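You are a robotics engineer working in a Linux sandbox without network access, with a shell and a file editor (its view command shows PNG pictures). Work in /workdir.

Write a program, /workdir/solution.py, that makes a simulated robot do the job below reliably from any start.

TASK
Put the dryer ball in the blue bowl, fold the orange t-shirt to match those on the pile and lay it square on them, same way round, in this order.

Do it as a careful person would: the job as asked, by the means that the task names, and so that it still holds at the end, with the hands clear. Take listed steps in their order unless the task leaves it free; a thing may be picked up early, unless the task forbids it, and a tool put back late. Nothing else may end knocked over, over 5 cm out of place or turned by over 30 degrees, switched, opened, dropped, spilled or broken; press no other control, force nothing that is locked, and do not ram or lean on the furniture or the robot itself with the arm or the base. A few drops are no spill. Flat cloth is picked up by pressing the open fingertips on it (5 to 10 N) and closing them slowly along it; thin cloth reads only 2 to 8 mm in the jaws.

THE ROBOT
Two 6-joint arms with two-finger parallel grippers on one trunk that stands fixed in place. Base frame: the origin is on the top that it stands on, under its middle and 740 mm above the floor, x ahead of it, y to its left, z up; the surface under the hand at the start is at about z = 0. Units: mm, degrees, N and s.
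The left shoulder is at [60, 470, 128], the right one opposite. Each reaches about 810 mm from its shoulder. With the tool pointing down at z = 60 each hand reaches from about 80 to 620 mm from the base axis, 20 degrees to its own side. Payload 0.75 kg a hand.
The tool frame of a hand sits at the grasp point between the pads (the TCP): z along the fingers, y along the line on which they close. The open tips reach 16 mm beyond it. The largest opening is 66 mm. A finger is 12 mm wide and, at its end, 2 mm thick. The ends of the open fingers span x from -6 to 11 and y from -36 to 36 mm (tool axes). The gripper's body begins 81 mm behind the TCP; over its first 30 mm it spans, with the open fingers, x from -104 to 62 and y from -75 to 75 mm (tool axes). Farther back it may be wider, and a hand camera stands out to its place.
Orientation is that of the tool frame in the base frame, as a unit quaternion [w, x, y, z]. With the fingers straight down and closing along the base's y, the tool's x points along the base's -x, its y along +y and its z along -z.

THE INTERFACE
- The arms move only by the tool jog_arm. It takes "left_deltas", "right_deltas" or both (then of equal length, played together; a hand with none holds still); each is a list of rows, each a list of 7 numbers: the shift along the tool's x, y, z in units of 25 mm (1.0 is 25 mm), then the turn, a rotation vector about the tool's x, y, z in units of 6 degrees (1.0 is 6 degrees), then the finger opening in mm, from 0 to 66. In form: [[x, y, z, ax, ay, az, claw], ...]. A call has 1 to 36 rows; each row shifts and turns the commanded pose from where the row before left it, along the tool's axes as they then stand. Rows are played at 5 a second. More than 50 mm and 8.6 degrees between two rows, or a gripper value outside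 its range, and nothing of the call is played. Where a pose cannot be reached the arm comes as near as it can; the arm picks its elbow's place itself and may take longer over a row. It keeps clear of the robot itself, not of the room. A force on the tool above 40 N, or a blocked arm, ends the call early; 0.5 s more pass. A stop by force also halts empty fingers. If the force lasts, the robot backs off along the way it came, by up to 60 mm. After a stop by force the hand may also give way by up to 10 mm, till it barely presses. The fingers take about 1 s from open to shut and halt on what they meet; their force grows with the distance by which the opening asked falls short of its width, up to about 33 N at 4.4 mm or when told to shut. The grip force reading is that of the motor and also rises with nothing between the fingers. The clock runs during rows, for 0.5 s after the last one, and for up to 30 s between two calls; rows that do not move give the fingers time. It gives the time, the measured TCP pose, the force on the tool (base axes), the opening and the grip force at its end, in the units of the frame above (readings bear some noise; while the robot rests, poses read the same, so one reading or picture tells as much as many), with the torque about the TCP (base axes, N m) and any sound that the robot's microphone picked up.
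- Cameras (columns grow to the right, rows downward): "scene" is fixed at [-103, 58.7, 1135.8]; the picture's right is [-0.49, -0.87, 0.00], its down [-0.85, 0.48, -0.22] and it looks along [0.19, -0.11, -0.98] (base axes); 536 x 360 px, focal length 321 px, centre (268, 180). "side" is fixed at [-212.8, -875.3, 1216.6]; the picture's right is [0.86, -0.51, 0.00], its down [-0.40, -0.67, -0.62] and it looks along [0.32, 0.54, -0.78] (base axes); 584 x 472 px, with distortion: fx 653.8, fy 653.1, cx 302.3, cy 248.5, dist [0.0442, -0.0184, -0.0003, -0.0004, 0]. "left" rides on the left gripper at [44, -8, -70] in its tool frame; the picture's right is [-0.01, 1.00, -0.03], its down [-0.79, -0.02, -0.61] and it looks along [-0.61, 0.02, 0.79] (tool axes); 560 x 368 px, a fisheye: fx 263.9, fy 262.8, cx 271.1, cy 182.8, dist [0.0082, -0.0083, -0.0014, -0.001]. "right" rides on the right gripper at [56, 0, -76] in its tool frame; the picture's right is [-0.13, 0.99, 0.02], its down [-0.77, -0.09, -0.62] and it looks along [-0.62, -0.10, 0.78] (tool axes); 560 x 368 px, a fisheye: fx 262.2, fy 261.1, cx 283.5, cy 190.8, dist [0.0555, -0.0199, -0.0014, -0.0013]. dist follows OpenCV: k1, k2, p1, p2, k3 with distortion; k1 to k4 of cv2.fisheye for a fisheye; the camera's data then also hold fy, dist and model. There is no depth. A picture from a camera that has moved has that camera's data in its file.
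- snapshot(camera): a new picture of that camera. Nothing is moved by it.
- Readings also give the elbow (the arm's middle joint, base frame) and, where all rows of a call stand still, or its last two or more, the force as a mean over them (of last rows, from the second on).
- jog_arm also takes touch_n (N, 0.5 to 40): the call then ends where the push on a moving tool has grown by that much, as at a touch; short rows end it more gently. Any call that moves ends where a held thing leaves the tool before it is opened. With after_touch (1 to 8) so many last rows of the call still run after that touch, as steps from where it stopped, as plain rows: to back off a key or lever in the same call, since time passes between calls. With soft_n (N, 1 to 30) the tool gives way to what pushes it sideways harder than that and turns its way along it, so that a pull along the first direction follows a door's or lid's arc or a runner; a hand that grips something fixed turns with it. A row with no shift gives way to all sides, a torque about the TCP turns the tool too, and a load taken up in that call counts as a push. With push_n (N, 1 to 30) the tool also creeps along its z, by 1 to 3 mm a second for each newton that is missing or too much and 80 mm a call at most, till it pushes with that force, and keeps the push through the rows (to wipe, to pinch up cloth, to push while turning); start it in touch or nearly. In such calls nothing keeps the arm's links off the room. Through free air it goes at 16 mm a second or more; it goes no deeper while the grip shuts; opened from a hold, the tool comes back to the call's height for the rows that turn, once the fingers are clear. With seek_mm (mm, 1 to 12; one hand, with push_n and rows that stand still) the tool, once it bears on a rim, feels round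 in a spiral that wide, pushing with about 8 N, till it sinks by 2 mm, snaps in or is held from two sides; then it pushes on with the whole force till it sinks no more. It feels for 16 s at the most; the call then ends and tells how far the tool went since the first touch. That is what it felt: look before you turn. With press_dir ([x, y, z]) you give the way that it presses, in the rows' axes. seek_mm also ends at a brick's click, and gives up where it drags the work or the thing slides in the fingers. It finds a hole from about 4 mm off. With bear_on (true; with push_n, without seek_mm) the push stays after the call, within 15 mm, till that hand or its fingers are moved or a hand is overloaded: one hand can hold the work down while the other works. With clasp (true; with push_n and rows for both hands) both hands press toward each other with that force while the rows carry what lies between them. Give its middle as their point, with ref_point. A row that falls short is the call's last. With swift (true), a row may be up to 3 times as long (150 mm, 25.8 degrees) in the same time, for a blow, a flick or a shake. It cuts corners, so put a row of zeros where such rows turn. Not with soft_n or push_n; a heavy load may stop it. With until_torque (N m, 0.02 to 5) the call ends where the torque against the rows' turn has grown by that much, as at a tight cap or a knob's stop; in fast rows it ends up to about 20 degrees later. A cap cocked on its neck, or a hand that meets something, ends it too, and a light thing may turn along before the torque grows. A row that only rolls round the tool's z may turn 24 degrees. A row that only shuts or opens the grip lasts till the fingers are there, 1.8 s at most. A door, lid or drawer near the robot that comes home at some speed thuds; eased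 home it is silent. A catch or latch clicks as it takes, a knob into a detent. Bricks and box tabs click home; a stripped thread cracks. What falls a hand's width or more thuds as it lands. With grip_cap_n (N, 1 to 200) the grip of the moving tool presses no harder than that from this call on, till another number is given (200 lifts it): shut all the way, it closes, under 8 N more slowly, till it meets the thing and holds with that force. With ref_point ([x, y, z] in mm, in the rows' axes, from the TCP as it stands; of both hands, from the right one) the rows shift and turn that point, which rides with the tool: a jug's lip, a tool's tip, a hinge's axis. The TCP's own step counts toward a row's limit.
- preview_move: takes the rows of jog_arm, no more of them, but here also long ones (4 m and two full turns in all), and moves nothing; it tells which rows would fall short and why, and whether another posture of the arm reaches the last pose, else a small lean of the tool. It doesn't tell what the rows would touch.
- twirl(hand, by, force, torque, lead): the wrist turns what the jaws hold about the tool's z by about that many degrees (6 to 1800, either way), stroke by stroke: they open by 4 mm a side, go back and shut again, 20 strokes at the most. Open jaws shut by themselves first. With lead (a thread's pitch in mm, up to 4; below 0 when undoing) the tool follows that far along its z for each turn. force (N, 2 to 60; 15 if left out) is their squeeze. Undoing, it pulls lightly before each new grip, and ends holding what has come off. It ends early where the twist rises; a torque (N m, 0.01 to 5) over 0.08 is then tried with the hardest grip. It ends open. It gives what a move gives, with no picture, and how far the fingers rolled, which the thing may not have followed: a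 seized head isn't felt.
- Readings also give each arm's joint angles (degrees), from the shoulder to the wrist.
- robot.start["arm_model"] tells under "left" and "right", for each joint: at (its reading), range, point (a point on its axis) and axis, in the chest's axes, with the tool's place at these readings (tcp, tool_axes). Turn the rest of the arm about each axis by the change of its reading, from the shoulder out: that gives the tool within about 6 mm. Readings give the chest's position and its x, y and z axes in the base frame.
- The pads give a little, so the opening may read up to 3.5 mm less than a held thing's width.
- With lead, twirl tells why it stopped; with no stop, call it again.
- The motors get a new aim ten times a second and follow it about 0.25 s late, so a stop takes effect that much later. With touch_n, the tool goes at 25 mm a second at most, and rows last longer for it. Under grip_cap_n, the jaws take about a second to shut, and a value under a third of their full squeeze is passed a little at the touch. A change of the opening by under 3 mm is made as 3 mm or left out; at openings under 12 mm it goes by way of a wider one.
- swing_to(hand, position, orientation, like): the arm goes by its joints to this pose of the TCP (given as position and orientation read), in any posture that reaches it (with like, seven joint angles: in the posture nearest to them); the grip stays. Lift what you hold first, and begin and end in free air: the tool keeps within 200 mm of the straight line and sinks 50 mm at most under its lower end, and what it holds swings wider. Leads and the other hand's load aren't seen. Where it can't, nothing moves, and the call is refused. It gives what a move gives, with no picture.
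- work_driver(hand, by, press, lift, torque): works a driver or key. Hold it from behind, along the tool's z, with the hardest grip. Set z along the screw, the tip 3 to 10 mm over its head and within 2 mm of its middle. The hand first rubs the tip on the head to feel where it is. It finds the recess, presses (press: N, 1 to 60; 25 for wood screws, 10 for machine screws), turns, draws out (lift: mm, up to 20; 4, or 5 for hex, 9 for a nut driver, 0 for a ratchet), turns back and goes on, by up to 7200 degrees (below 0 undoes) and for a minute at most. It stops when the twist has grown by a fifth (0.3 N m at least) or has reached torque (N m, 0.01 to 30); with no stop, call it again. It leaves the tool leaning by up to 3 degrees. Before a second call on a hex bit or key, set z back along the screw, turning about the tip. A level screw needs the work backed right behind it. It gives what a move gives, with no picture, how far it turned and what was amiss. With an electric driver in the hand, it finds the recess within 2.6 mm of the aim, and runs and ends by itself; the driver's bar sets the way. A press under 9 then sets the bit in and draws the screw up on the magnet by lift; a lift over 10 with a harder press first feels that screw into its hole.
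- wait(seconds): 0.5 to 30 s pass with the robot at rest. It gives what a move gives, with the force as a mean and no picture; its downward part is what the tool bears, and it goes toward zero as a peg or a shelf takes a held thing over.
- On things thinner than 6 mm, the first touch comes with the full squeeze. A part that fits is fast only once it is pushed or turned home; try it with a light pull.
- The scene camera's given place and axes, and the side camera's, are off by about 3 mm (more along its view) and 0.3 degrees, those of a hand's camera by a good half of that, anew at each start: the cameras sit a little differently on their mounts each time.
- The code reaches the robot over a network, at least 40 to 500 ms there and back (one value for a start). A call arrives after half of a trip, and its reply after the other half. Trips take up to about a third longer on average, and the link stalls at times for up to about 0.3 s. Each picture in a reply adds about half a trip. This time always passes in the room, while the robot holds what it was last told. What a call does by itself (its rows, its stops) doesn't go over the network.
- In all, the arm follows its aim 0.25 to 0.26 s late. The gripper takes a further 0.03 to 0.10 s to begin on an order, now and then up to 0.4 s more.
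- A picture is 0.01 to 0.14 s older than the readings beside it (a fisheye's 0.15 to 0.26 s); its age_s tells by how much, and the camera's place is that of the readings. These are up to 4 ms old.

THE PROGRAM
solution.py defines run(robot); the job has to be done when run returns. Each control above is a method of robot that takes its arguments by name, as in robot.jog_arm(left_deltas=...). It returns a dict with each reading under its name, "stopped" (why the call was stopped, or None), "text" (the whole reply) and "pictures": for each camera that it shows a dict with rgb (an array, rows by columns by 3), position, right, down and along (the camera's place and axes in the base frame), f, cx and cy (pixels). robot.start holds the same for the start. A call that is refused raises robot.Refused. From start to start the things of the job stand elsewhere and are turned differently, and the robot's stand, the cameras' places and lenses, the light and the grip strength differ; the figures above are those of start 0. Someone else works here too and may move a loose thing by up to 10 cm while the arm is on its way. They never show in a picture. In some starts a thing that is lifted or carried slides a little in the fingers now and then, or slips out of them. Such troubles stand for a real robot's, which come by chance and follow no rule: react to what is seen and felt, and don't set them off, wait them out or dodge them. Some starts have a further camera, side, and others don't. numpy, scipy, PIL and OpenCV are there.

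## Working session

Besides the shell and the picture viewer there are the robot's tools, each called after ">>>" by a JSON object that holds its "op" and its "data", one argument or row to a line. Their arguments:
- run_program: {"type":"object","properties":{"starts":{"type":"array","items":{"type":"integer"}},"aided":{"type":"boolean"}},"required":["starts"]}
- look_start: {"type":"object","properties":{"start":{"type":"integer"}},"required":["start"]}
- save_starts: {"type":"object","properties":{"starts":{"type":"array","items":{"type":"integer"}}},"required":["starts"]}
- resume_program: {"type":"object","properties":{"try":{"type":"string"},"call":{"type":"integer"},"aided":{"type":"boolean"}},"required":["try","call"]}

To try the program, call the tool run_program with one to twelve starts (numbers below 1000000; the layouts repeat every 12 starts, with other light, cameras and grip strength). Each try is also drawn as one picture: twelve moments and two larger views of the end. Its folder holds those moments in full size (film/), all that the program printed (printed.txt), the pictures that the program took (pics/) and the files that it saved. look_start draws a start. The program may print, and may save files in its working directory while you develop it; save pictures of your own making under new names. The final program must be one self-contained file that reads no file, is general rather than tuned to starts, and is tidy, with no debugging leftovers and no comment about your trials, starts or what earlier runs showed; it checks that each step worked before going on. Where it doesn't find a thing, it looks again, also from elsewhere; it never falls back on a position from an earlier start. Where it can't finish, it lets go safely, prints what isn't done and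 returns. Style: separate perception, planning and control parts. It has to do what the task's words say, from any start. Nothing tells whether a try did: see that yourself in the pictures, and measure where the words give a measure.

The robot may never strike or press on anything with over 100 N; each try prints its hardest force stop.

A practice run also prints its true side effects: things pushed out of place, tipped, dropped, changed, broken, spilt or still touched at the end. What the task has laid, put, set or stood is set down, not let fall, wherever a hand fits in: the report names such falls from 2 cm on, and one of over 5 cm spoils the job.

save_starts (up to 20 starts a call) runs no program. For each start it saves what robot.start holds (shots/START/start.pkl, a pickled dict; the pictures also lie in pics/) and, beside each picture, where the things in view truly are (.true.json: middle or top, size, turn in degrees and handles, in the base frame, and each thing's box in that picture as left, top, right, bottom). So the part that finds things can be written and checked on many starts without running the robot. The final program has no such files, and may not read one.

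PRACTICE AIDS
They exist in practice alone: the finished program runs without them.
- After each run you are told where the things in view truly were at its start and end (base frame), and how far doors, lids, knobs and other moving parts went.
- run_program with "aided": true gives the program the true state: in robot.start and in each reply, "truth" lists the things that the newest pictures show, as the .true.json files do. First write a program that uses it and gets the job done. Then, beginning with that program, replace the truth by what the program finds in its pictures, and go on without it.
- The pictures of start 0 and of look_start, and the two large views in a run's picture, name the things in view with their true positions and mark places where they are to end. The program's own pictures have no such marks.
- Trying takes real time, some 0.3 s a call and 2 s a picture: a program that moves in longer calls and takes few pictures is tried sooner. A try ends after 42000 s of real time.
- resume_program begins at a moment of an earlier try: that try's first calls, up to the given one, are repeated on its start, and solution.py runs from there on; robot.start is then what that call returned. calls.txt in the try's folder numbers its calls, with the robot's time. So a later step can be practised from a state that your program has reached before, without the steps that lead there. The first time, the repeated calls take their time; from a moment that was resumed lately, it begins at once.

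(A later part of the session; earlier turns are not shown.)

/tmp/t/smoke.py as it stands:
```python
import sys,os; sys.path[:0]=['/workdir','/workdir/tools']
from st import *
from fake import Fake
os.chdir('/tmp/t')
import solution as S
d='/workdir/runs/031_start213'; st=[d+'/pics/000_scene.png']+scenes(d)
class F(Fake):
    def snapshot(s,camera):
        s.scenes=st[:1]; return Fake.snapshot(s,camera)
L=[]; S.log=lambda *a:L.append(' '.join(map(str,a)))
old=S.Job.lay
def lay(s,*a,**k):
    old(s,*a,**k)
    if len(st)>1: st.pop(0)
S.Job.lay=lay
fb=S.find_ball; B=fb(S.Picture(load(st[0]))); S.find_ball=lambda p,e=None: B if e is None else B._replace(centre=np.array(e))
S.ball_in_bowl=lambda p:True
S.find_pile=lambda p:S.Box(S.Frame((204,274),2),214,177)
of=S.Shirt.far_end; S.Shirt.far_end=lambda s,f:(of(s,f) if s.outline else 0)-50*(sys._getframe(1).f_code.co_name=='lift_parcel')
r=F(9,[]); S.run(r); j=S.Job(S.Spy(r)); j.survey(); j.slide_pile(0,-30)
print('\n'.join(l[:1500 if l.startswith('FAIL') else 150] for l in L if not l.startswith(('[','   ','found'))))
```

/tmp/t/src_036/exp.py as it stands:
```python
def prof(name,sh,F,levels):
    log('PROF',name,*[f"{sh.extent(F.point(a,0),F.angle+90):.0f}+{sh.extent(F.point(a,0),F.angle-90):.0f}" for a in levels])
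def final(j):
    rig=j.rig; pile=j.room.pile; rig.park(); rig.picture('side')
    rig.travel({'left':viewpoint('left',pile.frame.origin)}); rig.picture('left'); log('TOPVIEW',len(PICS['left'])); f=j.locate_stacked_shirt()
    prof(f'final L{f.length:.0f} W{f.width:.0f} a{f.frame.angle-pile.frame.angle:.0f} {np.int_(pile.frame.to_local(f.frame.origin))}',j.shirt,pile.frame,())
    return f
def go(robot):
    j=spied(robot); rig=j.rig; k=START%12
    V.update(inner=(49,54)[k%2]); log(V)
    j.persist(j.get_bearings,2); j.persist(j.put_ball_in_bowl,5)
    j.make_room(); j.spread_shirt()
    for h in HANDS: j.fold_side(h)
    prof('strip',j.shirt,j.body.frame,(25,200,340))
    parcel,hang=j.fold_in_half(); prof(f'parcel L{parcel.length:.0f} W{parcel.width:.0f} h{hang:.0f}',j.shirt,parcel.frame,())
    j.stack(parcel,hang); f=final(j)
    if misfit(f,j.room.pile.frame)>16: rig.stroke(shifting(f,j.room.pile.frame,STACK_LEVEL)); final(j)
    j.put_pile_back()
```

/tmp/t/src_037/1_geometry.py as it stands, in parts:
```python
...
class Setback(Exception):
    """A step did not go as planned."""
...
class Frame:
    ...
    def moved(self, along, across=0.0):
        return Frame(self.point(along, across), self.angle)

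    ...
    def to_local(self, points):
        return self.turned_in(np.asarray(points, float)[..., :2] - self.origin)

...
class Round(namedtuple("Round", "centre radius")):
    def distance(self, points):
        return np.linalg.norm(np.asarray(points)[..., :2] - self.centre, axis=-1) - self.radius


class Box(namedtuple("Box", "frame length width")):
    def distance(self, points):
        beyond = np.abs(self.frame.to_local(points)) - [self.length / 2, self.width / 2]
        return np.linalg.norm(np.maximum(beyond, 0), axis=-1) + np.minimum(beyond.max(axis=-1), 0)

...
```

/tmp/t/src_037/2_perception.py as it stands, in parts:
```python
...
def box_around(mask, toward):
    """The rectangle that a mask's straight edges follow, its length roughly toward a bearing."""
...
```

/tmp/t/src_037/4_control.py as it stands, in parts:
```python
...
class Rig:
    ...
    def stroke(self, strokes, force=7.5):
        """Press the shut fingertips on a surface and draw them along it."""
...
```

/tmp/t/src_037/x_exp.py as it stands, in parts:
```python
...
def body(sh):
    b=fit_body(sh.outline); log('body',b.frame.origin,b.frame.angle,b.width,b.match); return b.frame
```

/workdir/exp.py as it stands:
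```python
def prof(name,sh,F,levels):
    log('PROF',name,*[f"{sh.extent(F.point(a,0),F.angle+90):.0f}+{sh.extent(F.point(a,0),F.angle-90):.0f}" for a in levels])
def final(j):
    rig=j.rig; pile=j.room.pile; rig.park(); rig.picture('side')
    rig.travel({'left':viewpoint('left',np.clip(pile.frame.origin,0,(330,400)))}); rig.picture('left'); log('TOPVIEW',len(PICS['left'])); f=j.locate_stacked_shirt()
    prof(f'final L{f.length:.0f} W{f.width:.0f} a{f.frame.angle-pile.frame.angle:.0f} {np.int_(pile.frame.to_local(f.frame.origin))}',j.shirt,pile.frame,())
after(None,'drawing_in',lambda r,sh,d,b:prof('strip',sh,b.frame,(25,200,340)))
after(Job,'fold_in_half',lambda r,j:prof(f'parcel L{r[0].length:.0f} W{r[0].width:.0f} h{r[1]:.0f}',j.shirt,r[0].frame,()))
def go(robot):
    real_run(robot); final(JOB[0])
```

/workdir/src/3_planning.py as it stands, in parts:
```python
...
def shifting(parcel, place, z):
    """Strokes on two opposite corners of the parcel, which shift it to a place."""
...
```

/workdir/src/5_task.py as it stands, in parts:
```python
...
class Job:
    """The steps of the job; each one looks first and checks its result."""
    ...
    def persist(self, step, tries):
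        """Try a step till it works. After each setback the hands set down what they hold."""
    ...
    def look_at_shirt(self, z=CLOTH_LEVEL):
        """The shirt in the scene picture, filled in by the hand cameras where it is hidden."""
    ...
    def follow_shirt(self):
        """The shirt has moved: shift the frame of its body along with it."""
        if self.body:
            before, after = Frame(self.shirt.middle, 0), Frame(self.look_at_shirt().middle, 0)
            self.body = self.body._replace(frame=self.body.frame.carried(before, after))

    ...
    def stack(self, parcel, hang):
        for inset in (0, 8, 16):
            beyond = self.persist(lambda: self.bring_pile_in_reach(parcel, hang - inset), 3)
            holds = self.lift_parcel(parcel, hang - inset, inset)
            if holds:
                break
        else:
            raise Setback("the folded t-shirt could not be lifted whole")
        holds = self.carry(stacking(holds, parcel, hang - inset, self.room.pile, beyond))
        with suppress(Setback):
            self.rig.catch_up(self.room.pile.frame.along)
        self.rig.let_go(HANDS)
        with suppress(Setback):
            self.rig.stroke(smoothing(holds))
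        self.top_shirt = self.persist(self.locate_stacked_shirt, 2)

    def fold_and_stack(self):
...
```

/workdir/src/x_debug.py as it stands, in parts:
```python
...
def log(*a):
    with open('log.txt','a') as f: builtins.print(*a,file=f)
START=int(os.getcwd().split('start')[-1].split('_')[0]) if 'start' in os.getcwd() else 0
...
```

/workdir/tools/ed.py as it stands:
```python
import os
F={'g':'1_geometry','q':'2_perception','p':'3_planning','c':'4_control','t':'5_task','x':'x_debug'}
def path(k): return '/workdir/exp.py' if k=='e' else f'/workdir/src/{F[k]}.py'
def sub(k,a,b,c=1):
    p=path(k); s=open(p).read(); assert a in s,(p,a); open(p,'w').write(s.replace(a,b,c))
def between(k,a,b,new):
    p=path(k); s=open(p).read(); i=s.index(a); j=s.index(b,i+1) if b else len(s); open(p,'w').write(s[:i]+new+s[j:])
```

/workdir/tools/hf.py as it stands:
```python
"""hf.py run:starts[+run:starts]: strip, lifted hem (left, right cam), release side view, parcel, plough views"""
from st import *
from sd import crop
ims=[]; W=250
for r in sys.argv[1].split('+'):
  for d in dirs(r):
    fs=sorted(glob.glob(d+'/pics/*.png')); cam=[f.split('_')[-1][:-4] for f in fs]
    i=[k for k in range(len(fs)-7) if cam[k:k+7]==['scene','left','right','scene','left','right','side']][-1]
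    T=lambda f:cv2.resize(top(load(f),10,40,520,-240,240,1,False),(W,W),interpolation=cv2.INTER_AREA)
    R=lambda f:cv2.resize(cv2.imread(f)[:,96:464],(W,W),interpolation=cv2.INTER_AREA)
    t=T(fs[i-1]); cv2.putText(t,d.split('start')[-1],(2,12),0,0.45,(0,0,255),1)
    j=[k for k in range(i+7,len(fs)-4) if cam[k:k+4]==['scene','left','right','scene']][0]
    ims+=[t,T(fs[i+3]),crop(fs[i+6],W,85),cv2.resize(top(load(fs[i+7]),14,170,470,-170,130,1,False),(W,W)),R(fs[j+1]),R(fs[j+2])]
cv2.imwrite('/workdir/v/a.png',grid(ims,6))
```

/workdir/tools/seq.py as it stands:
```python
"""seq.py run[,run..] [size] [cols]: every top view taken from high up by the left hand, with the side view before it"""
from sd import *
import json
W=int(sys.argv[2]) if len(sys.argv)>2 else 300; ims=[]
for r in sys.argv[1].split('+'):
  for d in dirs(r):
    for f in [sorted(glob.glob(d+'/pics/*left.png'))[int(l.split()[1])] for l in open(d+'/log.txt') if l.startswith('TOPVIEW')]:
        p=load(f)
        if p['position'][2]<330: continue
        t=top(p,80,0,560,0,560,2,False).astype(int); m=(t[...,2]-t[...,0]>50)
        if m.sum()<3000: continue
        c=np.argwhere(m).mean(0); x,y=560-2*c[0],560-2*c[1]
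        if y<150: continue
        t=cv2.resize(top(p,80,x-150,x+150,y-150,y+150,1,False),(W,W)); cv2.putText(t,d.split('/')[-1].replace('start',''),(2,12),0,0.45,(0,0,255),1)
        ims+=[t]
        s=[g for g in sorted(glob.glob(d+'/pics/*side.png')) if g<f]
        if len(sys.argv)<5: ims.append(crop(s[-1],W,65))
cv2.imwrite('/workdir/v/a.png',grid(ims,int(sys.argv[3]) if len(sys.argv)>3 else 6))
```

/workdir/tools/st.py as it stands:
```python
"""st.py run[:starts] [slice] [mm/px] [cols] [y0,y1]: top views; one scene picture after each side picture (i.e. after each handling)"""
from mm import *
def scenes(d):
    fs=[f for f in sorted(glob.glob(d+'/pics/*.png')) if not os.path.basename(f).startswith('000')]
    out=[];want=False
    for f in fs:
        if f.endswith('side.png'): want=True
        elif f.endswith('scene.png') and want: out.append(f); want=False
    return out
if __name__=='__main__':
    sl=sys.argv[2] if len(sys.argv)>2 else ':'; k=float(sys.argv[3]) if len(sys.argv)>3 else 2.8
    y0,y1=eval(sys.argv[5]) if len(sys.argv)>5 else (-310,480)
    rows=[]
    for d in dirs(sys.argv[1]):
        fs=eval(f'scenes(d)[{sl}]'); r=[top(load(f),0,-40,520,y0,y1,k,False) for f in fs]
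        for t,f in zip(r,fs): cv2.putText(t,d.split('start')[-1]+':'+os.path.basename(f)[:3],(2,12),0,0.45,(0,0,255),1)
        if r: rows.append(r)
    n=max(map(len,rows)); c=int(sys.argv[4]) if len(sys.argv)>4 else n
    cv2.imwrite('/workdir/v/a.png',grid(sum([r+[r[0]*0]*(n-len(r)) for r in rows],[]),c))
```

```bash
cd /workdir; cat >> exp.py <<'E'
_ch=Job.clear_hem
def _ch2(j):
    if START%4==1:
        strip=box_around(j.look_at_shirt().mask,j.body.frame.angle); prof('pre',j.shirt,j.body.frame,(25,200,340))
        j.rig.stroke(shifting(strip,strip.frame.moved(12),8)); j.follow_shirt(); s=box_around(j.shirt.mask,j.body.frame.angle)
        log('NOTE dragged',strip.frame.to_local(s.frame.origin),s.frame.angle-strip.frame.angle,s.length-strip.length,s.width-strip.width)
    _ch(j)
Job.clear_hem=_ch2
E
./mk; sed -i 's/^S.ball_in_bowl=.*/Q=[True]*9+[False]; S.ball_in_bowl=lambda p:Q.pop(); osh=S.shifting; S.shifting=lambda *a:(setattr(S,"clears_trunk",lambda *a:True),osh(*a))[1]/' /tmp/t/smoke.py; cd tools; python /tmp/t/smoke.py | grep -v '^shift\|^body\|free_hands' | cut -c1-150
```

```text
unused []
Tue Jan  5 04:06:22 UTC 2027
Not done: squaring the t-shirt up on the pile (the folded t-shirt does not lie the same way round as the others).
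Not done: leaving the pile in its place (the pile did not slide back).
NOTE bowl [0. 0.]
PROF strip 71+71 84+78 82+79
NOTE drag [12.   0.8] 8.0
PROF strip 71+71 84+78 82+79
PROF strip 71+71 84+78 82+77
PROF parcel L209 W176 h167
NOTE drag [-82.9 260.4] 74.0
NOTE drag [-82.9 260.4] 74.0
NOTE drag [-82.9 260.4] 74.0
SETBACK the folded t-shirt does not lie the same way round as the others ['run', 'attempt', 'persist', 'square_up']
SETBACK the pile did not slide back ['run', 'attempt', 'persist', 'put_pile_back']
SETBACK the pile did not slide back ['run', 'attempt', 'persist', 'put_pile_back']
TOPVIEW 25
PROF final L218 W161 a-3 [  73 -263]
```

```bash
cd /workdir; python - <<'E'
import sys,re; sys.path.insert(0,'tools')
from ed import *
sub('t','''        self.top_shirt = self.persist(self.locate_stacked_shirt, 2)
''','''        parcel = self.persist(self.locate_stacked_shirt, 2)
        if self.room.pile.distance(parcel.frame.origin) > -30:
            raise Setback("the t-shirt did not stay on the pile")
        self.top_shirt = parcel
''')
E
./mk; cd tools; python /tmp/t/smoke.py | grep -c FAIL
```

```text
unused []
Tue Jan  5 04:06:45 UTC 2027
0
```

>>> {"op": "run_program", "data": {
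  "starts": [264,265,266,267,268,269,270,271,272,273,274,275]
}}

```text
start 264: the program ran to its end; ended at 393 s after 223 calls; force stops 0; side effects: none; picture: runs/038_start264/film.png
truly, at the start (base frame, mm): dryer ball middle [100.0, 258.0, 27.0], turned 71.0 degrees; blue bowl top [272.0, -494.0, 3.0], turned 97.0 degrees; orange t-shirt middle [270.0, -110.0, 20.0], its own corners (two of the hem, then the upper outer ends) [[311.0, -109.0, 2.0], [319.0, -85.0, 1.0], [238.0, -19.0, 1.0], [392.0, -172.0, 1.0]], the middle of its top edge [281.0, -158.0, 1.0], 28% lying open; folded t-shirt middle [336.0, 383.0, 51.0], turned 91.0 degrees; folded t-shirt middle [328.0, 375.0, 30.0], turned 92.0 degrees; folded t-shirt middle [334.0, 384.0, 10.0], turned 89.0 degrees; enamel bowl middle [272.0, -494.0, 19.0], turned 97.0 degrees; side brush middle [265.0, 832.0, 41.0], turned 88.0 degrees
truly, at the end (base frame, mm): dryer ball middle [269.0, -487.0, 31.0], turned -15.0 degrees; blue bowl top [272.0, -494.0, 3.0], turned 97.0 degrees; orange t-shirt middle [343.0, 382.0, 76.0], its own corners (two of the hem, then the upper outer ends) [[260.0, 353.0, 72.0], [267.0, 381.0, 76.0], [345.0, 322.0, 77.0], [324.0, 439.0, 71.0]], the middle of its top edge [234.0, 357.0, 63.0], 25% lying open; folded t-shirt middle [331.0, 377.0, 51.0], turned 92.0 degrees; enamel bowl middle [272.0, -494.0, 19.0], turned 97.0 degrees; folded t-shirt middle [325.0, 368.0, 30.0], turned 93.0 degrees; folded t-shirt middle [331.0, 374.0, 10.0], turned 91.0 degrees; side brush middle [265.0, 832.0, 41.0], turned 88.0 degrees
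Not done: squaring the t-shirt up on the pile (the folded t-shirt's edges do not match the pile's).

start 265: the program ran to its end; ended at 411 s after 230 calls; force stops 0; side effects: none; picture: runs/038_start265/film.png
truly, at the start (base frame, mm): dryer ball middle [56.0, 200.0, 26.0], turned -123.0 degrees; blue bowl top [237.0, -402.0, 3.0], turned 83.0 degrees; orange t-shirt middle [157.0, -86.0, 20.0], its own corners (two of the hem, then the upper outer ends) [[199.0, -91.0, 2.0], [209.0, -69.0, 0.0], [139.0, 8.0, 0.0], [269.0, -166.0, 1.0]], the middle of its top edge [161.0, -135.0, 0.0], 28% lying open; enamel bowl middle [237.0, -402.0, 20.0], turned 83.0 degrees; folded t-shirt middle [291.0, 293.0, 51.0], turned 96.0 degrees; folded t-shirt middle [285.0, 283.0, 30.0], turned 97.0 degrees; folded t-shirt middle [289.0, 289.0, 9.0], turned 95.0 degrees; side brush middle [284.0, 767.0, 39.0], turned 84.0 degrees
truly, at the end (base frame, mm): dryer ball middle [243.0, -405.0, 30.0], turned -137.0 degrees; blue bowl top [240.0, -403.0, 3.0], turned 78.0 degrees; orange t-shirt middle [304.0, 296.0, 75.0], its own corners (two of the hem, then the upper outer ends) [[213.0, 250.0, 71.0], [207.0, 309.0, 71.0], [307.0, 241.0, 78.0], [291.0, 345.0, 70.0]], the middle of its top edge [204.0, 296.0, 73.0], 25% lying open; enamel bowl middle [240.0, -403.0, 20.0], turned 78.0 degrees; folded t-shirt middle [292.0, 291.0, 51.0], turned 96.0 degrees; folded t-shirt middle [286.0, 281.0, 30.0], turned 97.0 degrees; folded t-shirt middle [291.0, 284.0, 9.0], turned 95.0 degrees; side brush middle [284.0, 767.0, 39.0], turned 84.0 degrees; side brush middle [125.0, 784.0, 39.0], turned 84.0 degrees
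Not done: squaring the t-shirt up on the pile (the folded t-shirt does not lie the same way round as the others).

start 266: the program ran to its end; ended at 348 s after 228 calls; force stops 0; side effects: none; picture: runs/038_start266/film.png
truly, at the start (base frame, mm): dryer ball middle [105.0, 292.0, 21.0], turned 118.0 degrees; blue bowl top [294.0, -416.0, -2.0], turned 52.0 degrees; orange t-shirt middle [205.0, -49.0, 15.0], its own corners (two of the hem, then the upper outer ends) [[239.0, -72.0, -4.0], [259.0, -58.0, -4.0], [233.0, 43.0, -5.0], [267.0, -171.0, -4.0]], the middle of its top edge [185.0, -94.0, -5.0], 29% lying open; enamel bowl middle [294.0, -416.0, 13.0], turned 52.0 degrees; folded t-shirt middle [301.0, 358.0, 46.0], turned 93.0 degrees; folded t-shirt middle [294.0, 351.0, 25.0], turned 95.0 degrees; folded t-shirt middle [300.0, 360.0, 4.0], turned 92.0 degrees
truly, at the end (base frame, mm): dryer ball middle [290.0, -415.0, 25.0], turned 42.0 degrees; blue bowl top [294.0, -416.0, -2.0], turned 52.0 degrees; orange t-shirt middle [307.0, 358.0, 68.0], its own corners (two of the hem, then the upper outer ends) [[228.0, 318.0, 65.0], [207.0, 362.0, 61.0], [267.0, 368.0, 79.0], [267.0, 361.0, 67.0]], the middle of its top edge [229.0, 350.0, 62.0], 26% lying open; folded t-shirt middle [294.0, 355.0, 46.0], turned 99.0 degrees; enamel bowl middle [294.0, -416.0, 13.0], turned 52.0 degrees; folded t-shirt middle [288.0, 344.0, 25.0], turned 101.0 degrees; folded t-shirt middle [293.0, 349.0, 4.0], turned 98.0 degrees; side brush middle [196.0, 818.0, 36.0], turned 92.0 degrees

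start 267: the program ran to its end; ended at 350 s after 229 calls; force stops 0; side effects: none; picture: runs/038_start267/film.png
truly, at the start (base frame, mm): dryer ball middle [18.0, 328.0, 21.0], turned -59.0 degrees; blue bowl top [158.0, -292.0, 0.0], turned 103.0 degrees; orange t-shirt middle [242.0, -38.0, 17.0], its own corners (two of the hem, then the upper outer ends) [[281.0, -51.0, -1.0], [296.0, -32.0, -2.0], [244.0, 59.0, -3.0], [334.0, -139.0, -2.0]], the middle of its top edge [235.0, -86.0, -3.0], 29% lying open; folded t-shirt middle [233.0, 254.0, 48.0], turned 107.0 degrees; folded t-shirt middle [229.0, 243.0, 27.0], turned 108.0 degrees; folded t-shirt middle [232.0, 250.0, 6.0], turned 105.0 degrees; enamel bowl middle [158.0, -292.0, 17.0], turned 103.0 degrees
truly, at the end (base frame, mm): dryer ball middle [162.0, -291.0, 25.0], turned -63.0 degrees; blue bowl top [158.0, -292.0, 0.0], turned 103.0 degrees; orange t-shirt middle [223.0, 247.0, 73.0], its own corners (two of the hem, then the upper outer ends) [[153.0, 198.0, 67.0], [145.0, 239.0, 69.0], [214.0, 200.0, 74.0], [197.0, 274.0, 68.0]], the middle of its top edge [122.0, 215.0, 64.0], 26% lying open; folded t-shirt middle [231.0, 250.0, 48.0], turned 109.0 degrees; folded t-shirt middle [227.0, 240.0, 27.0], turned 110.0 degrees; folded t-shirt middle [231.0, 245.0, 6.0], turned 107.0 degrees; enamel bowl middle [158.0, -292.0, 17.0], turned 103.0 degrees; side brush middle [139.0, 863.0, 34.0], turned 95.0 degrees
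Not done: squaring the t-shirt up on the pile (the folded t-shirt's edges do not match the pile's).

start 268: the program ran to its end; ended at 354 s after 215 calls; force stops 0; side effects: none; picture: runs/038_start268/film.png
truly, at the start (base frame, mm): dryer ball middle [73.0, 311.0, 24.0], turned 72.0 degrees; blue bowl top [357.0, -252.0, 4.0], turned 75.0 degrees; orange t-shirt middle [249.0, 45.0, 21.0], its own corners (two of the hem, then the upper outer ends) [[280.0, 17.0, 2.0], [301.0, 28.0, 1.0], [290.0, 132.0, 1.0], [293.0, -85.0, 2.0]], the middle of its top edge [224.0, 3.0, 1.0], 28% lying open; enamel bowl middle [357.0, -252.0, 20.0], turned 75.0 degrees; folded t-shirt middle [284.0, 332.0, 52.0], turned 89.0 degrees; folded t-shirt middle [276.0, 326.0, 31.0], turned 90.0 degrees; folded t-shirt middle [283.0, 334.0, 10.0], turned 88.0 degrees
truly, at the end (base frame, mm): dryer ball middle [351.0, -251.0, 28.0], turned 44.0 degrees; blue bowl top [357.0, -252.0, 4.0], turned 75.0 degrees; orange t-shirt middle [284.0, 333.0, 77.0], its own corners (two of the hem, then the upper outer ends) [[205.0, 287.0, 68.0], [203.0, 382.0, 67.0], [278.0, 276.0, 83.0], [271.0, 378.0, 70.0]], the middle of its top edge [167.0, 332.0, 62.0], 27% lying open; folded t-shirt middle [282.0, 329.0, 52.0], turned 92.0 degrees; folded t-shirt middle [279.0, 321.0, 31.0], turned 91.0 degrees; folded t-shirt middle [285.0, 327.0, 10.0], turned 88.0 degrees; enamel bowl middle [357.0, -252.0, 20.0], turned 75.0 degrees; side brush middle [253.0, 913.0, 38.0], turned 88.0 degrees

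start 269: the program ran to its end; ended at 470 s after 277 calls; force stops 0; side effects: none; picture: runs/038_start269/film.png
truly, at the start (base frame, mm): dryer ball middle [72.0, 268.0, 24.0], turned 17.0 degrees; blue bowl top [266.0, -323.0, 2.0], turned 69.0 degrees; orange t-shirt middle [296.0, -90.0, 18.0], its own corners (two of the hem, then the upper outer ends) [[328.0, -117.0, 0.0], [349.0, -104.0, -1.0], [333.0, -1.0, -1.0], [346.0, -218.0, -1.0]], the middle of its top edge [272.0, -133.0, -1.0], 29% lying open; enamel bowl middle [266.0, -323.0, 17.0], turned 69.0 degrees; folded t-shirt middle [307.0, 313.0, 50.0], turned 84.0 degrees; folded t-shirt middle [301.0, 312.0, 28.0], turned 85.0 degrees; folded t-shirt middle [308.0, 320.0, 8.0], turned 82.0 degrees
truly, at the end (base frame, mm): dryer ball middle [267.0, -322.0, 27.0], turned -29.0 degrees; blue bowl top [266.0, -323.0, 2.0], turned 69.0 degrees; orange t-shirt middle [314.0, 300.0, 74.0], its own corners (two of the hem, then the upper outer ends) [[225.0, 281.0, 69.0], [241.0, 315.0, 75.0], [334.0, 283.0, 78.0], [270.0, 325.0, 72.0]], the middle of its top edge [209.0, 305.0, 62.0], 26% lying open; folded t-shirt middle [296.0, 305.0, 50.0], turned 89.0 degrees; folded t-shirt middle [300.0, 300.0, 28.0], turned 87.0 degrees; enamel bowl middle [266.0, -323.0, 17.0], turned 69.0 degrees; folded t-shirt middle [306.0, 306.0, 8.0], turned 84.0 degrees; side brush middle [228.0, 834.0, 35.0], turned 89.0 degrees

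start 270: the program ran to its end; ended at 335 s after 223 calls; force stops 0; side effects: none; picture: runs/038_start270/film.png
truly, at the start (base frame, mm): dryer ball middle [23.0, 187.0, 17.0], turned -88.0 degrees; blue bowl top [364.0, -310.0, -6.0], turned 94.0 degrees; orange t-shirt middle [180.0, -134.0, 11.0], its own corners (two of the hem, then the upper outer ends) [[211.0, -162.0, -7.0], [232.0, -150.0, -8.0], [219.0, -46.0, -9.0], [226.0, -264.0, -8.0]], the middle of its top edge [155.0, -177.0, -8.0], 28% lying open; enamel bowl middle [364.0, -310.0, 11.0], turned 94.0 degrees; folded t-shirt middle [313.0, 358.0, 42.0], turned 102.0 degrees; folded t-shirt middle [307.0, 350.0, 21.0], turned 103.0 degrees; folded t-shirt middle [311.0, 355.0, 0.0], turned 100.0 degrees
truly, at the end (base frame, mm): dryer ball middle [356.0, -309.0, 21.0], turned -121.0 degrees; blue bowl top [363.0, -307.0, -6.0], turned 98.0 degrees; orange t-shirt middle [333.0, 351.0, 67.0], its own corners (two of the hem, then the upper outer ends) [[238.0, 300.0, 65.0], [254.0, 340.0, 66.0], [342.0, 336.0, 69.0], [318.0, 420.0, 65.0]], the middle of its top edge [224.0, 312.0, 58.0], 26% lying open; folded t-shirt middle [316.0, 350.0, 42.0], turned 101.0 degrees; folded t-shirt middle [311.0, 342.0, 21.0], turned 102.0 degrees; folded t-shirt middle [315.0, 344.0, 0.0], turned 100.0 degrees; enamel bowl middle [363.0, -307.0, 11.0], turned 98.0 degrees; side brush middle [273.0, 803.0, 33.0], turned 87.0 degrees; side brush middle [114.0, 812.0, 33.0], turned 87.0 degrees

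start 271: the program ran to its end; ended at 382 s after 232 calls; force stops 0; side effects: none; picture: runs/038_start271/film.png
truly, at the start (base frame, mm): dryer ball middle [33.0, 269.0, 16.0], turned -140.0 degrees; blue bowl top [150.0, -222.0, -6.0], turned 103.0 degrees; orange t-shirt middle [242.0, 55.0, 11.0], its own corners (two of the hem, then the upper outer ends) [[281.0, 40.0, -7.0], [297.0, 59.0, -8.0], [248.0, 151.0, -9.0], [330.0, -50.0, -8.0]], the middle of its top edge [233.0, 7.0, -8.0], 29% lying open; folded t-shirt middle [318.0, 385.0, 42.0], turned 100.0 degrees; folded t-shirt middle [312.0, 374.0, 21.0], turned 101.0 degrees; enamel bowl middle [150.0, -222.0, 9.0], turned 103.0 degrees; folded t-shirt middle [316.0, 382.0, 0.0], turned 98.0 degrees
truly, at the end (base frame, mm): dryer ball middle [146.0, -222.0, 20.0], turned -135.0 degrees; blue bowl top [150.0, -222.0, -6.0], turned 103.0 degrees; orange t-shirt middle [322.0, 377.0, 67.0], its own corners (two of the hem, then the upper outer ends) [[249.0, 344.0, 66.0], [246.0, 377.0, 72.0], [301.0, 365.0, 83.0], [272.0, 393.0, 67.0]], the middle of its top edge [230.0, 366.0, 55.0], 25% lying open; folded t-shirt middle [318.0, 381.0, 42.0], turned 100.0 degrees; folded t-shirt middle [313.0, 371.0, 21.0], turned 102.0 degrees; folded t-shirt middle [317.0, 373.0, 0.0], turned 99.0 degrees; enamel bowl middle [150.0, -222.0, 9.0], turned 103.0 degrees

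start 272: the program ran to its end; ended at 402 s after 234 calls; force stops 0; side effects: none; picture: runs/038_start272/film.png
truly, at the start (base frame, mm): dryer ball middle [11.0, 204.0, 25.0], turned -77.0 degrees; blue bowl top [224.0, -253.0, 3.0], turned 101.0 degrees; orange t-shirt middle [243.0, 22.0, 20.0], its own corners (two of the hem, then the upper outer ends) [[284.0, 13.0, 1.0], [297.0, 34.0, 0.0], [236.0, 118.0, 0.0], [346.0, -69.0, 1.0]], the middle of its top edge [242.0, -27.0, 0.0], 29% lying open; enamel bowl middle [224.0, -253.0, 19.0], turned 101.0 degrees; folded t-shirt middle [305.0, 393.0, 51.0], turned 89.0 degrees; folded t-shirt middle [297.0, 386.0, 30.0], turned 90.0 degrees; folded t-shirt middle [305.0, 394.0, 9.0], turned 88.0 degrees
truly, at the end (base frame, mm): dryer ball middle [209.0, -250.0, 29.0], turned -79.0 degrees; blue bowl top [220.0, -252.0, 3.0], turned 103.0 degrees; orange t-shirt middle [298.0, 387.0, 75.0], its own corners (two of the hem, then the upper outer ends) [[202.0, 360.0, 70.0], [212.0, 392.0, 73.0], [289.0, 331.0, 78.0], [282.0, 453.0, 71.0]], the middle of its top edge [194.0, 391.0, 63.0], 25% lying open; folded t-shirt middle [301.0, 390.0, 51.0], turned 90.0 degrees; folded t-shirt middle [294.0, 382.0, 30.0], turned 91.0 degrees; folded t-shirt middle [299.0, 387.0, 9.0], turned 88.0 degrees; enamel bowl middle [220.0, -252.0, 19.0], turned 103.0 degrees; side brush middle [245.0, 907.0, 40.0], turned 88.0 degrees
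Not done: squaring the t-shirt up on the pile (the folded t-shirt does not lie the same way round as the others).

start 273: the program ran to its end; ended at 322 s after 215 calls; force stops 0; side effects: none; picture: runs/038_start273/film.png
truly, at the start (base frame, mm): dryer ball middle [-4.0, 279.0, 23.0], turned 82.0 degrees; blue bowl top [240.0, -349.0, 2.0], turned 61.0 degrees; orange t-shirt middle [230.0, 13.0, 19.0], its own corners (two of the hem, then the upper outer ends) [[270.0, 0.0, 1.0], [285.0, 20.0, -1.0], [231.0, 109.0, -1.0], [325.0, -87.0, 0.0]], the middle of its top edge [225.0, -36.0, -1.0], 29% lying open; folded t-shirt middle [204.0, 274.0, 50.0], turned 92.0 degrees; folded t-shirt middle [196.0, 268.0, 29.0], turned 93.0 degrees; enamel bowl middle [240.0, -349.0, 18.0], turned 61.0 degrees; folded t-shirt middle [204.0, 277.0, 8.0], turned 90.0 degrees
truly, at the end (base frame, mm): dryer ball middle [239.0, -352.0, 27.0], turned 55.0 degrees; blue bowl top [240.0, -349.0, 2.0], turned 61.0 degrees; orange t-shirt middle [213.0, 280.0, 74.0], its own corners (two of the hem, then the upper outer ends) [[139.0, 235.0, 69.0], [125.0, 296.0, 73.0], [207.0, 263.0, 65.0], [204.0, 233.0, 88.0]], the middle of its top edge [98.0, 271.0, 62.0], 29% lying open; enamel bowl middle [240.0, -349.0, 18.0], turned 61.0 degrees; folded t-shirt middle [204.0, 274.0, 50.0], turned 92.0 degrees; folded t-shirt middle [196.0, 268.0, 29.0], turned 93.0 degrees; folded t-shirt middle [204.0, 277.0, 8.0], turned 90.0 degrees; side brush middle [192.0, 840.0, 39.0], turned 91.0 degrees

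start 274: the program ran to its end; ended at 365 s after 217 calls; force stops 0; side effects: none; picture: runs/038_start274/film.png
truly, at the start (base frame, mm): dryer ball middle [-5.0, 331.0, 19.0], turned 40.0 degrees; blue bowl top [257.0, -308.0, -2.0], turned 53.0 degrees; orange t-shirt middle [179.0, -21.0, 15.0], its own corners (two of the hem, then the upper outer ends) [[221.0, -27.0, -3.0], [232.0, -6.0, -4.0], [165.0, 74.0, -5.0], [289.0, -104.0, -4.0]], the middle of its top edge [182.0, -70.0, -4.0], 29% lying open; enamel bowl middle [257.0, -308.0, 15.0], turned 53.0 degrees; folded t-shirt middle [281.0, 317.0, 46.0], turned 80.0 degrees; folded t-shirt middle [275.0, 320.0, 25.0], turned 81.0 degrees; folded t-shirt middle [282.0, 324.0, 4.0], turned 79.0 degrees
truly, at the end (base frame, mm): dryer ball middle [257.0, -307.0, 24.0], turned 65.0 degrees; blue bowl top [257.0, -308.0, -2.0], turned 53.0 degrees; orange t-shirt middle [284.0, 317.0, 71.0], its own corners (two of the hem, then the upper outer ends) [[177.0, 283.0, 65.0], [198.0, 351.0, 66.0], [267.0, 303.0, 78.0], [271.0, 371.0, 70.0]], the middle of its top edge [174.0, 327.0, 58.0], 27% lying open; folded t-shirt middle [281.0, 317.0, 46.0], turned 80.0 degrees; folded t-shirt middle [275.0, 320.0, 25.0], turned 81.0 degrees; folded t-shirt middle [282.0, 324.0, 4.0], turned 79.0 degrees; enamel bowl middle [257.0, -308.0, 15.0], turned 53.0 degrees; side brush middle [211.0, 829.0, 36.0], turned 90.0 degrees

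start 275: the program ran to its end; ended at 427 s after 268 calls; force stops 0; side effects: none; picture: runs/038_start275/film.png
truly, at the start (base frame, mm): dryer ball middle [52.0, 163.0, 23.0], turned 119.0 degrees; blue bowl top [221.0, -325.0, 0.0], turned 64.0 degrees; orange t-shirt middle [160.0, -83.0, 17.0], its own corners (two of the hem, then the upper outer ends) [[192.0, -110.0, -1.0], [213.0, -98.0, -3.0], [197.0, 6.0, -3.0], [210.0, -211.0, -2.0]], the middle of its top edge [136.0, -127.0, -3.0], 29% lying open; folded t-shirt middle [272.0, 296.0, 48.0], turned 105.0 degrees; folded t-shirt middle [267.0, 287.0, 27.0], turned 106.0 degrees; folded t-shirt middle [271.0, 292.0, 6.0], turned 104.0 degrees; enamel bowl middle [221.0, -325.0, 17.0], turned 64.0 degrees
truly, at the end (base frame, mm): dryer ball middle [207.0, -319.0, 27.0], turned 130.0 degrees; blue bowl top [216.0, -320.0, 0.0], turned 68.0 degrees; orange t-shirt middle [283.0, 303.0, 73.0], its own corners (two of the hem, then the upper outer ends) [[216.0, 266.0, 71.0], [212.0, 277.0, 72.0], [285.0, 307.0, 82.0], [262.0, 299.0, 80.0]], the middle of its top edge [171.0, 270.0, 60.0], 27% lying open; folded t-shirt middle [266.0, 309.0, 48.0], turned 107.0 degrees; folded t-shirt middle [262.0, 303.0, 27.0], turned 108.0 degrees; enamel bowl middle [216.0, -320.0, 17.0], turned 68.0 degrees; side brush middle [192.0, 838.0, 34.0], turned 91.0 degrees
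```

```bash
cd /workdir; tools/pr 038; tools/ev 038 | sed 's/NOTE free_hands[^;]*;//g; s/shift [-0-9]*;//g; s/NOTE //g' | cut -c1-200; cd tools; rm -f ../v/a.png; python seq.py 038 300 4 1
```

```text
264 strip 85+82 84+88 80+88 strip 85+82 84+88 80+88 parcel L232 W177 h182 final L227 W180 a7 [-2 5]
265 pre 88+82 85+93 81+93 strip 93+77 87+92 76+102 strip 93+77 87+92 76+100 parcel L217 W183 h166 final L208 W192 a3 [1 1]
266 strip 82+85 89+80 92+84 strip 80+85 89+80 92+84 parcel L230 W187 h179 final L213 W196 a0 [7 0]
267 strip 71+82 81+92 87+100 strip 71+82 81+94 85+100 parcel L222 W191 h176 final L211 W199 a-1 [-15 5]
268 strip 70+104 79+92 78+91 strip 70+104 79+92 78+91 parcel L235 W191 h184 final L228 W199 a3 [-14 6]
269 pre 79+82 80+85 80+87 strip 81+80 83+85 78+91 strip 81+80 83+83 78+91 parcel L230 W175 h179 final L223 W181 a2 [-3 -4]
270 strip 74+83 92+77 86+75 strip 72+85 90+77 86+75 parcel L223 W176 h171 final L225 W194 a7 [ 0 -3]
271 strip 77+80 86+79 83+82 strip 77+80 84+79 83+82 parcel L227 W168 h177 final L215 W181 a2 [-4 -3]
272 strip 79+84 83+82 81+82 strip 79+82 83+80 81+82 parcel L223 W174 h173 final L217 W184 a3 [-11 -2]
273 pre 98+76 93+90 87+93 strip 102+72 95+90 84+95 strip 103+72 95+90 84+95 parcel L225 W194 h175 final L221 W206 a5 [-2 4]
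274 strip 85+100 86+91 81+88 strip 85+100 88+89 81+88 parcel L229 W189 h179 final L219 W188 a3 [-4 4]
275 strip 70+83 87+80 98+85 strip 68+83 87+80 98+85 parcel L230 W185 h180 final L228 W203 a0 [ -8 -11]
264 bowl [-2 -5];drag [ 2 -17] 14;SETBACK the folded t-shirt's edges do not match the pile's ['run', 'attempt', 'persist', ';
265 bowl [10 -3];drag [11 -1] 8;dragged [ 7 -2] -1 -12 2;SETBACK the folded t-shirt does not lie the same way round as the others ['run', 'attempt';
266 bowl [ 4 -11];
267 bowl [10 3];SETBACK the folded t-shirt's edges do not match the pile's ['run', 'attempt', 'persist', ';
268 bowl [4 4];SETBACK a move was cut short (stopped in row 3 (left hand): the held thing left the tool; ;
269 bowl [ 4 -4];drag [12 -0] 8;dragged [10 -2] -1 -10 4;
270 bowl [ 6 -0];
271 bowl [-1 6];
272 bowl [-10 -6];SETBACK the fingers missed the dryer ball ['attempt', 'persist', 'put_ball_in_bowl', 'pick;bowl [-10 -6];SETBACK the folded t-shirt does not lie the same way round as the others ['ru
273 bowl [ 6 -0];drag [12 -0] 8;dragged [ 8 -2] -0 -14 2;
274 bowl [ 7 -3];SETBACK the fingers missed the dryer ball ['attempt', 'persist', 'put_ball_in_bowl', 'pick;bowl [ 7 -2];
275 bowl [-9 11];drag [ 2 -63] 14;
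```

View /workdir/v/a.png

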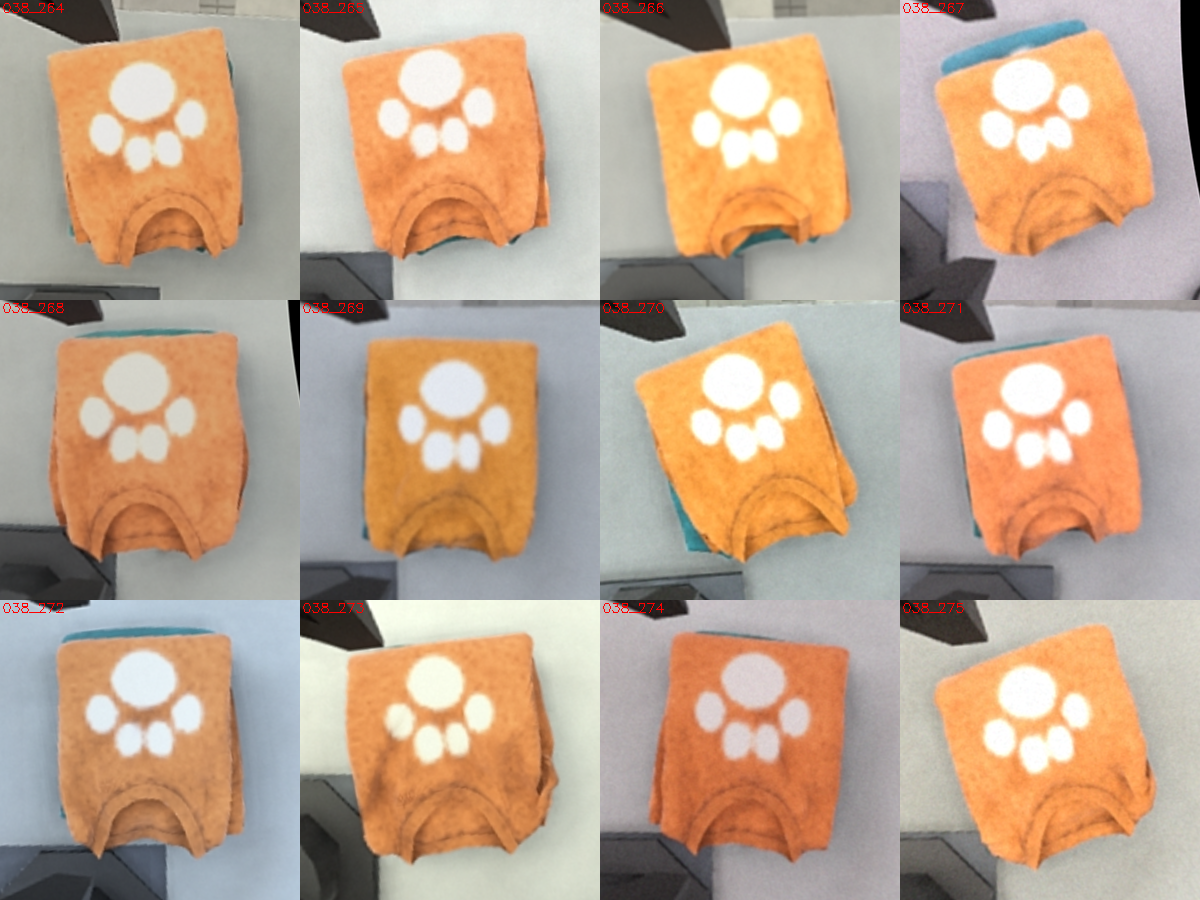

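```bash
cd /workdir/tools; rm -f ../v/a.png; python hf.py 038:264,267,270,272,274; for k in 272 274; do grep -B7 -A12 'missed the dryer' ../runs/038_start$k/log.txt | grep 'pick_ball\|found the dryer' | cut -c1-120; done
```

```text
found the dryer ball Round(centre=array([ 12., 204.]), radius=np.float64(25.0))
[32 49s/41] put_ball_in_bowl/pick_ball l[ 12 204 76] e[0 0 4] F[0 0 4] w65.6 L1
[34 52s/44] put_ball_in_bowl/pick_ball l[ -3 193 15] e[ 2 -2 3] F[-1 0 4] w65.6 L1
[35 56s/47] put_ball_in_bowl/pick_ball l[ -2 194 13] e[ 3 -2 1] F[-1 2 1] w0.0 L1
SETBACK the fingers missed the dryer ball ['attempt', 'persist', 'put_ball_in_bowl', 'pick_ball']
NOTE free_hands rsist     return step()   File "solution.py", line 1460, in put_ball_in_bowl     self.pick_ball(nearest,
found the dryer ball Round(centre=array([-25., 159.]), radius=np.float64(25.0))
[44 73s/61] put_ball_in_bowl/pick_ball l[-22 158 76] e[ 3 -1 4] F[0 0 3] w65.9 L1
[46 76s/66] put_ball_in_bowl/pick_ball l[-28 168 15] e[ 4 -1 3] F[0 0 4] w65.9 L1
[47 78s/67] put_ball_in_bowl/pick_ball l[-27 168 13] e[4 0 1] F[-1 -1 6] w52.1 L1
found the dryer ball Round(centre=array([ -5., 329.]), radius=np.float64(25.0))
[37 57s/47] put_ball_in_bowl/pick_ball l[ -4 327 73] e[ 1 -2 1] F[-1 0 3] w65.8 L11
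[39 60s/50] put_ball_in_bowl/pick_ball l[ 2 309 11] e[ 3 -4 2] F[0 0 4] w65.8 L11
[40 63s/52] put_ball_in_bowl/pick_ball l[ 3 310 9] e[ 3 -3 0] F[-1 -3 1] w0.0 L11
SETBACK the fingers missed the dryer ball ['attempt', 'persist', 'put_ball_in_bowl', 'pick_ball']
NOTE free_hands rsist     return step()   File "solution.py", line 1460, in put_ball_in_bowl     self.pick_ball(nearest,
found the dryer ball Round(centre=array([ 28., 249.]), radius=np.float64(26.0))
[49 80s/66] put_ball_in_bowl/pick_ball l[ 30 248 75] e[ 2 -1 3] F[0 0 3] w66.0 L1
[51 82s/70] put_ball_in_bowl/pick_ball l[ 24 249 13] e[ 3 -2 3] F[ 0 -1 3] w66.0 L1
[52 84s/71] put_ball_in_bowl/pick_ball l[ 25 250 12] e[ 3 -2 2] F[ 0 -3 7] w48.6 L1
```

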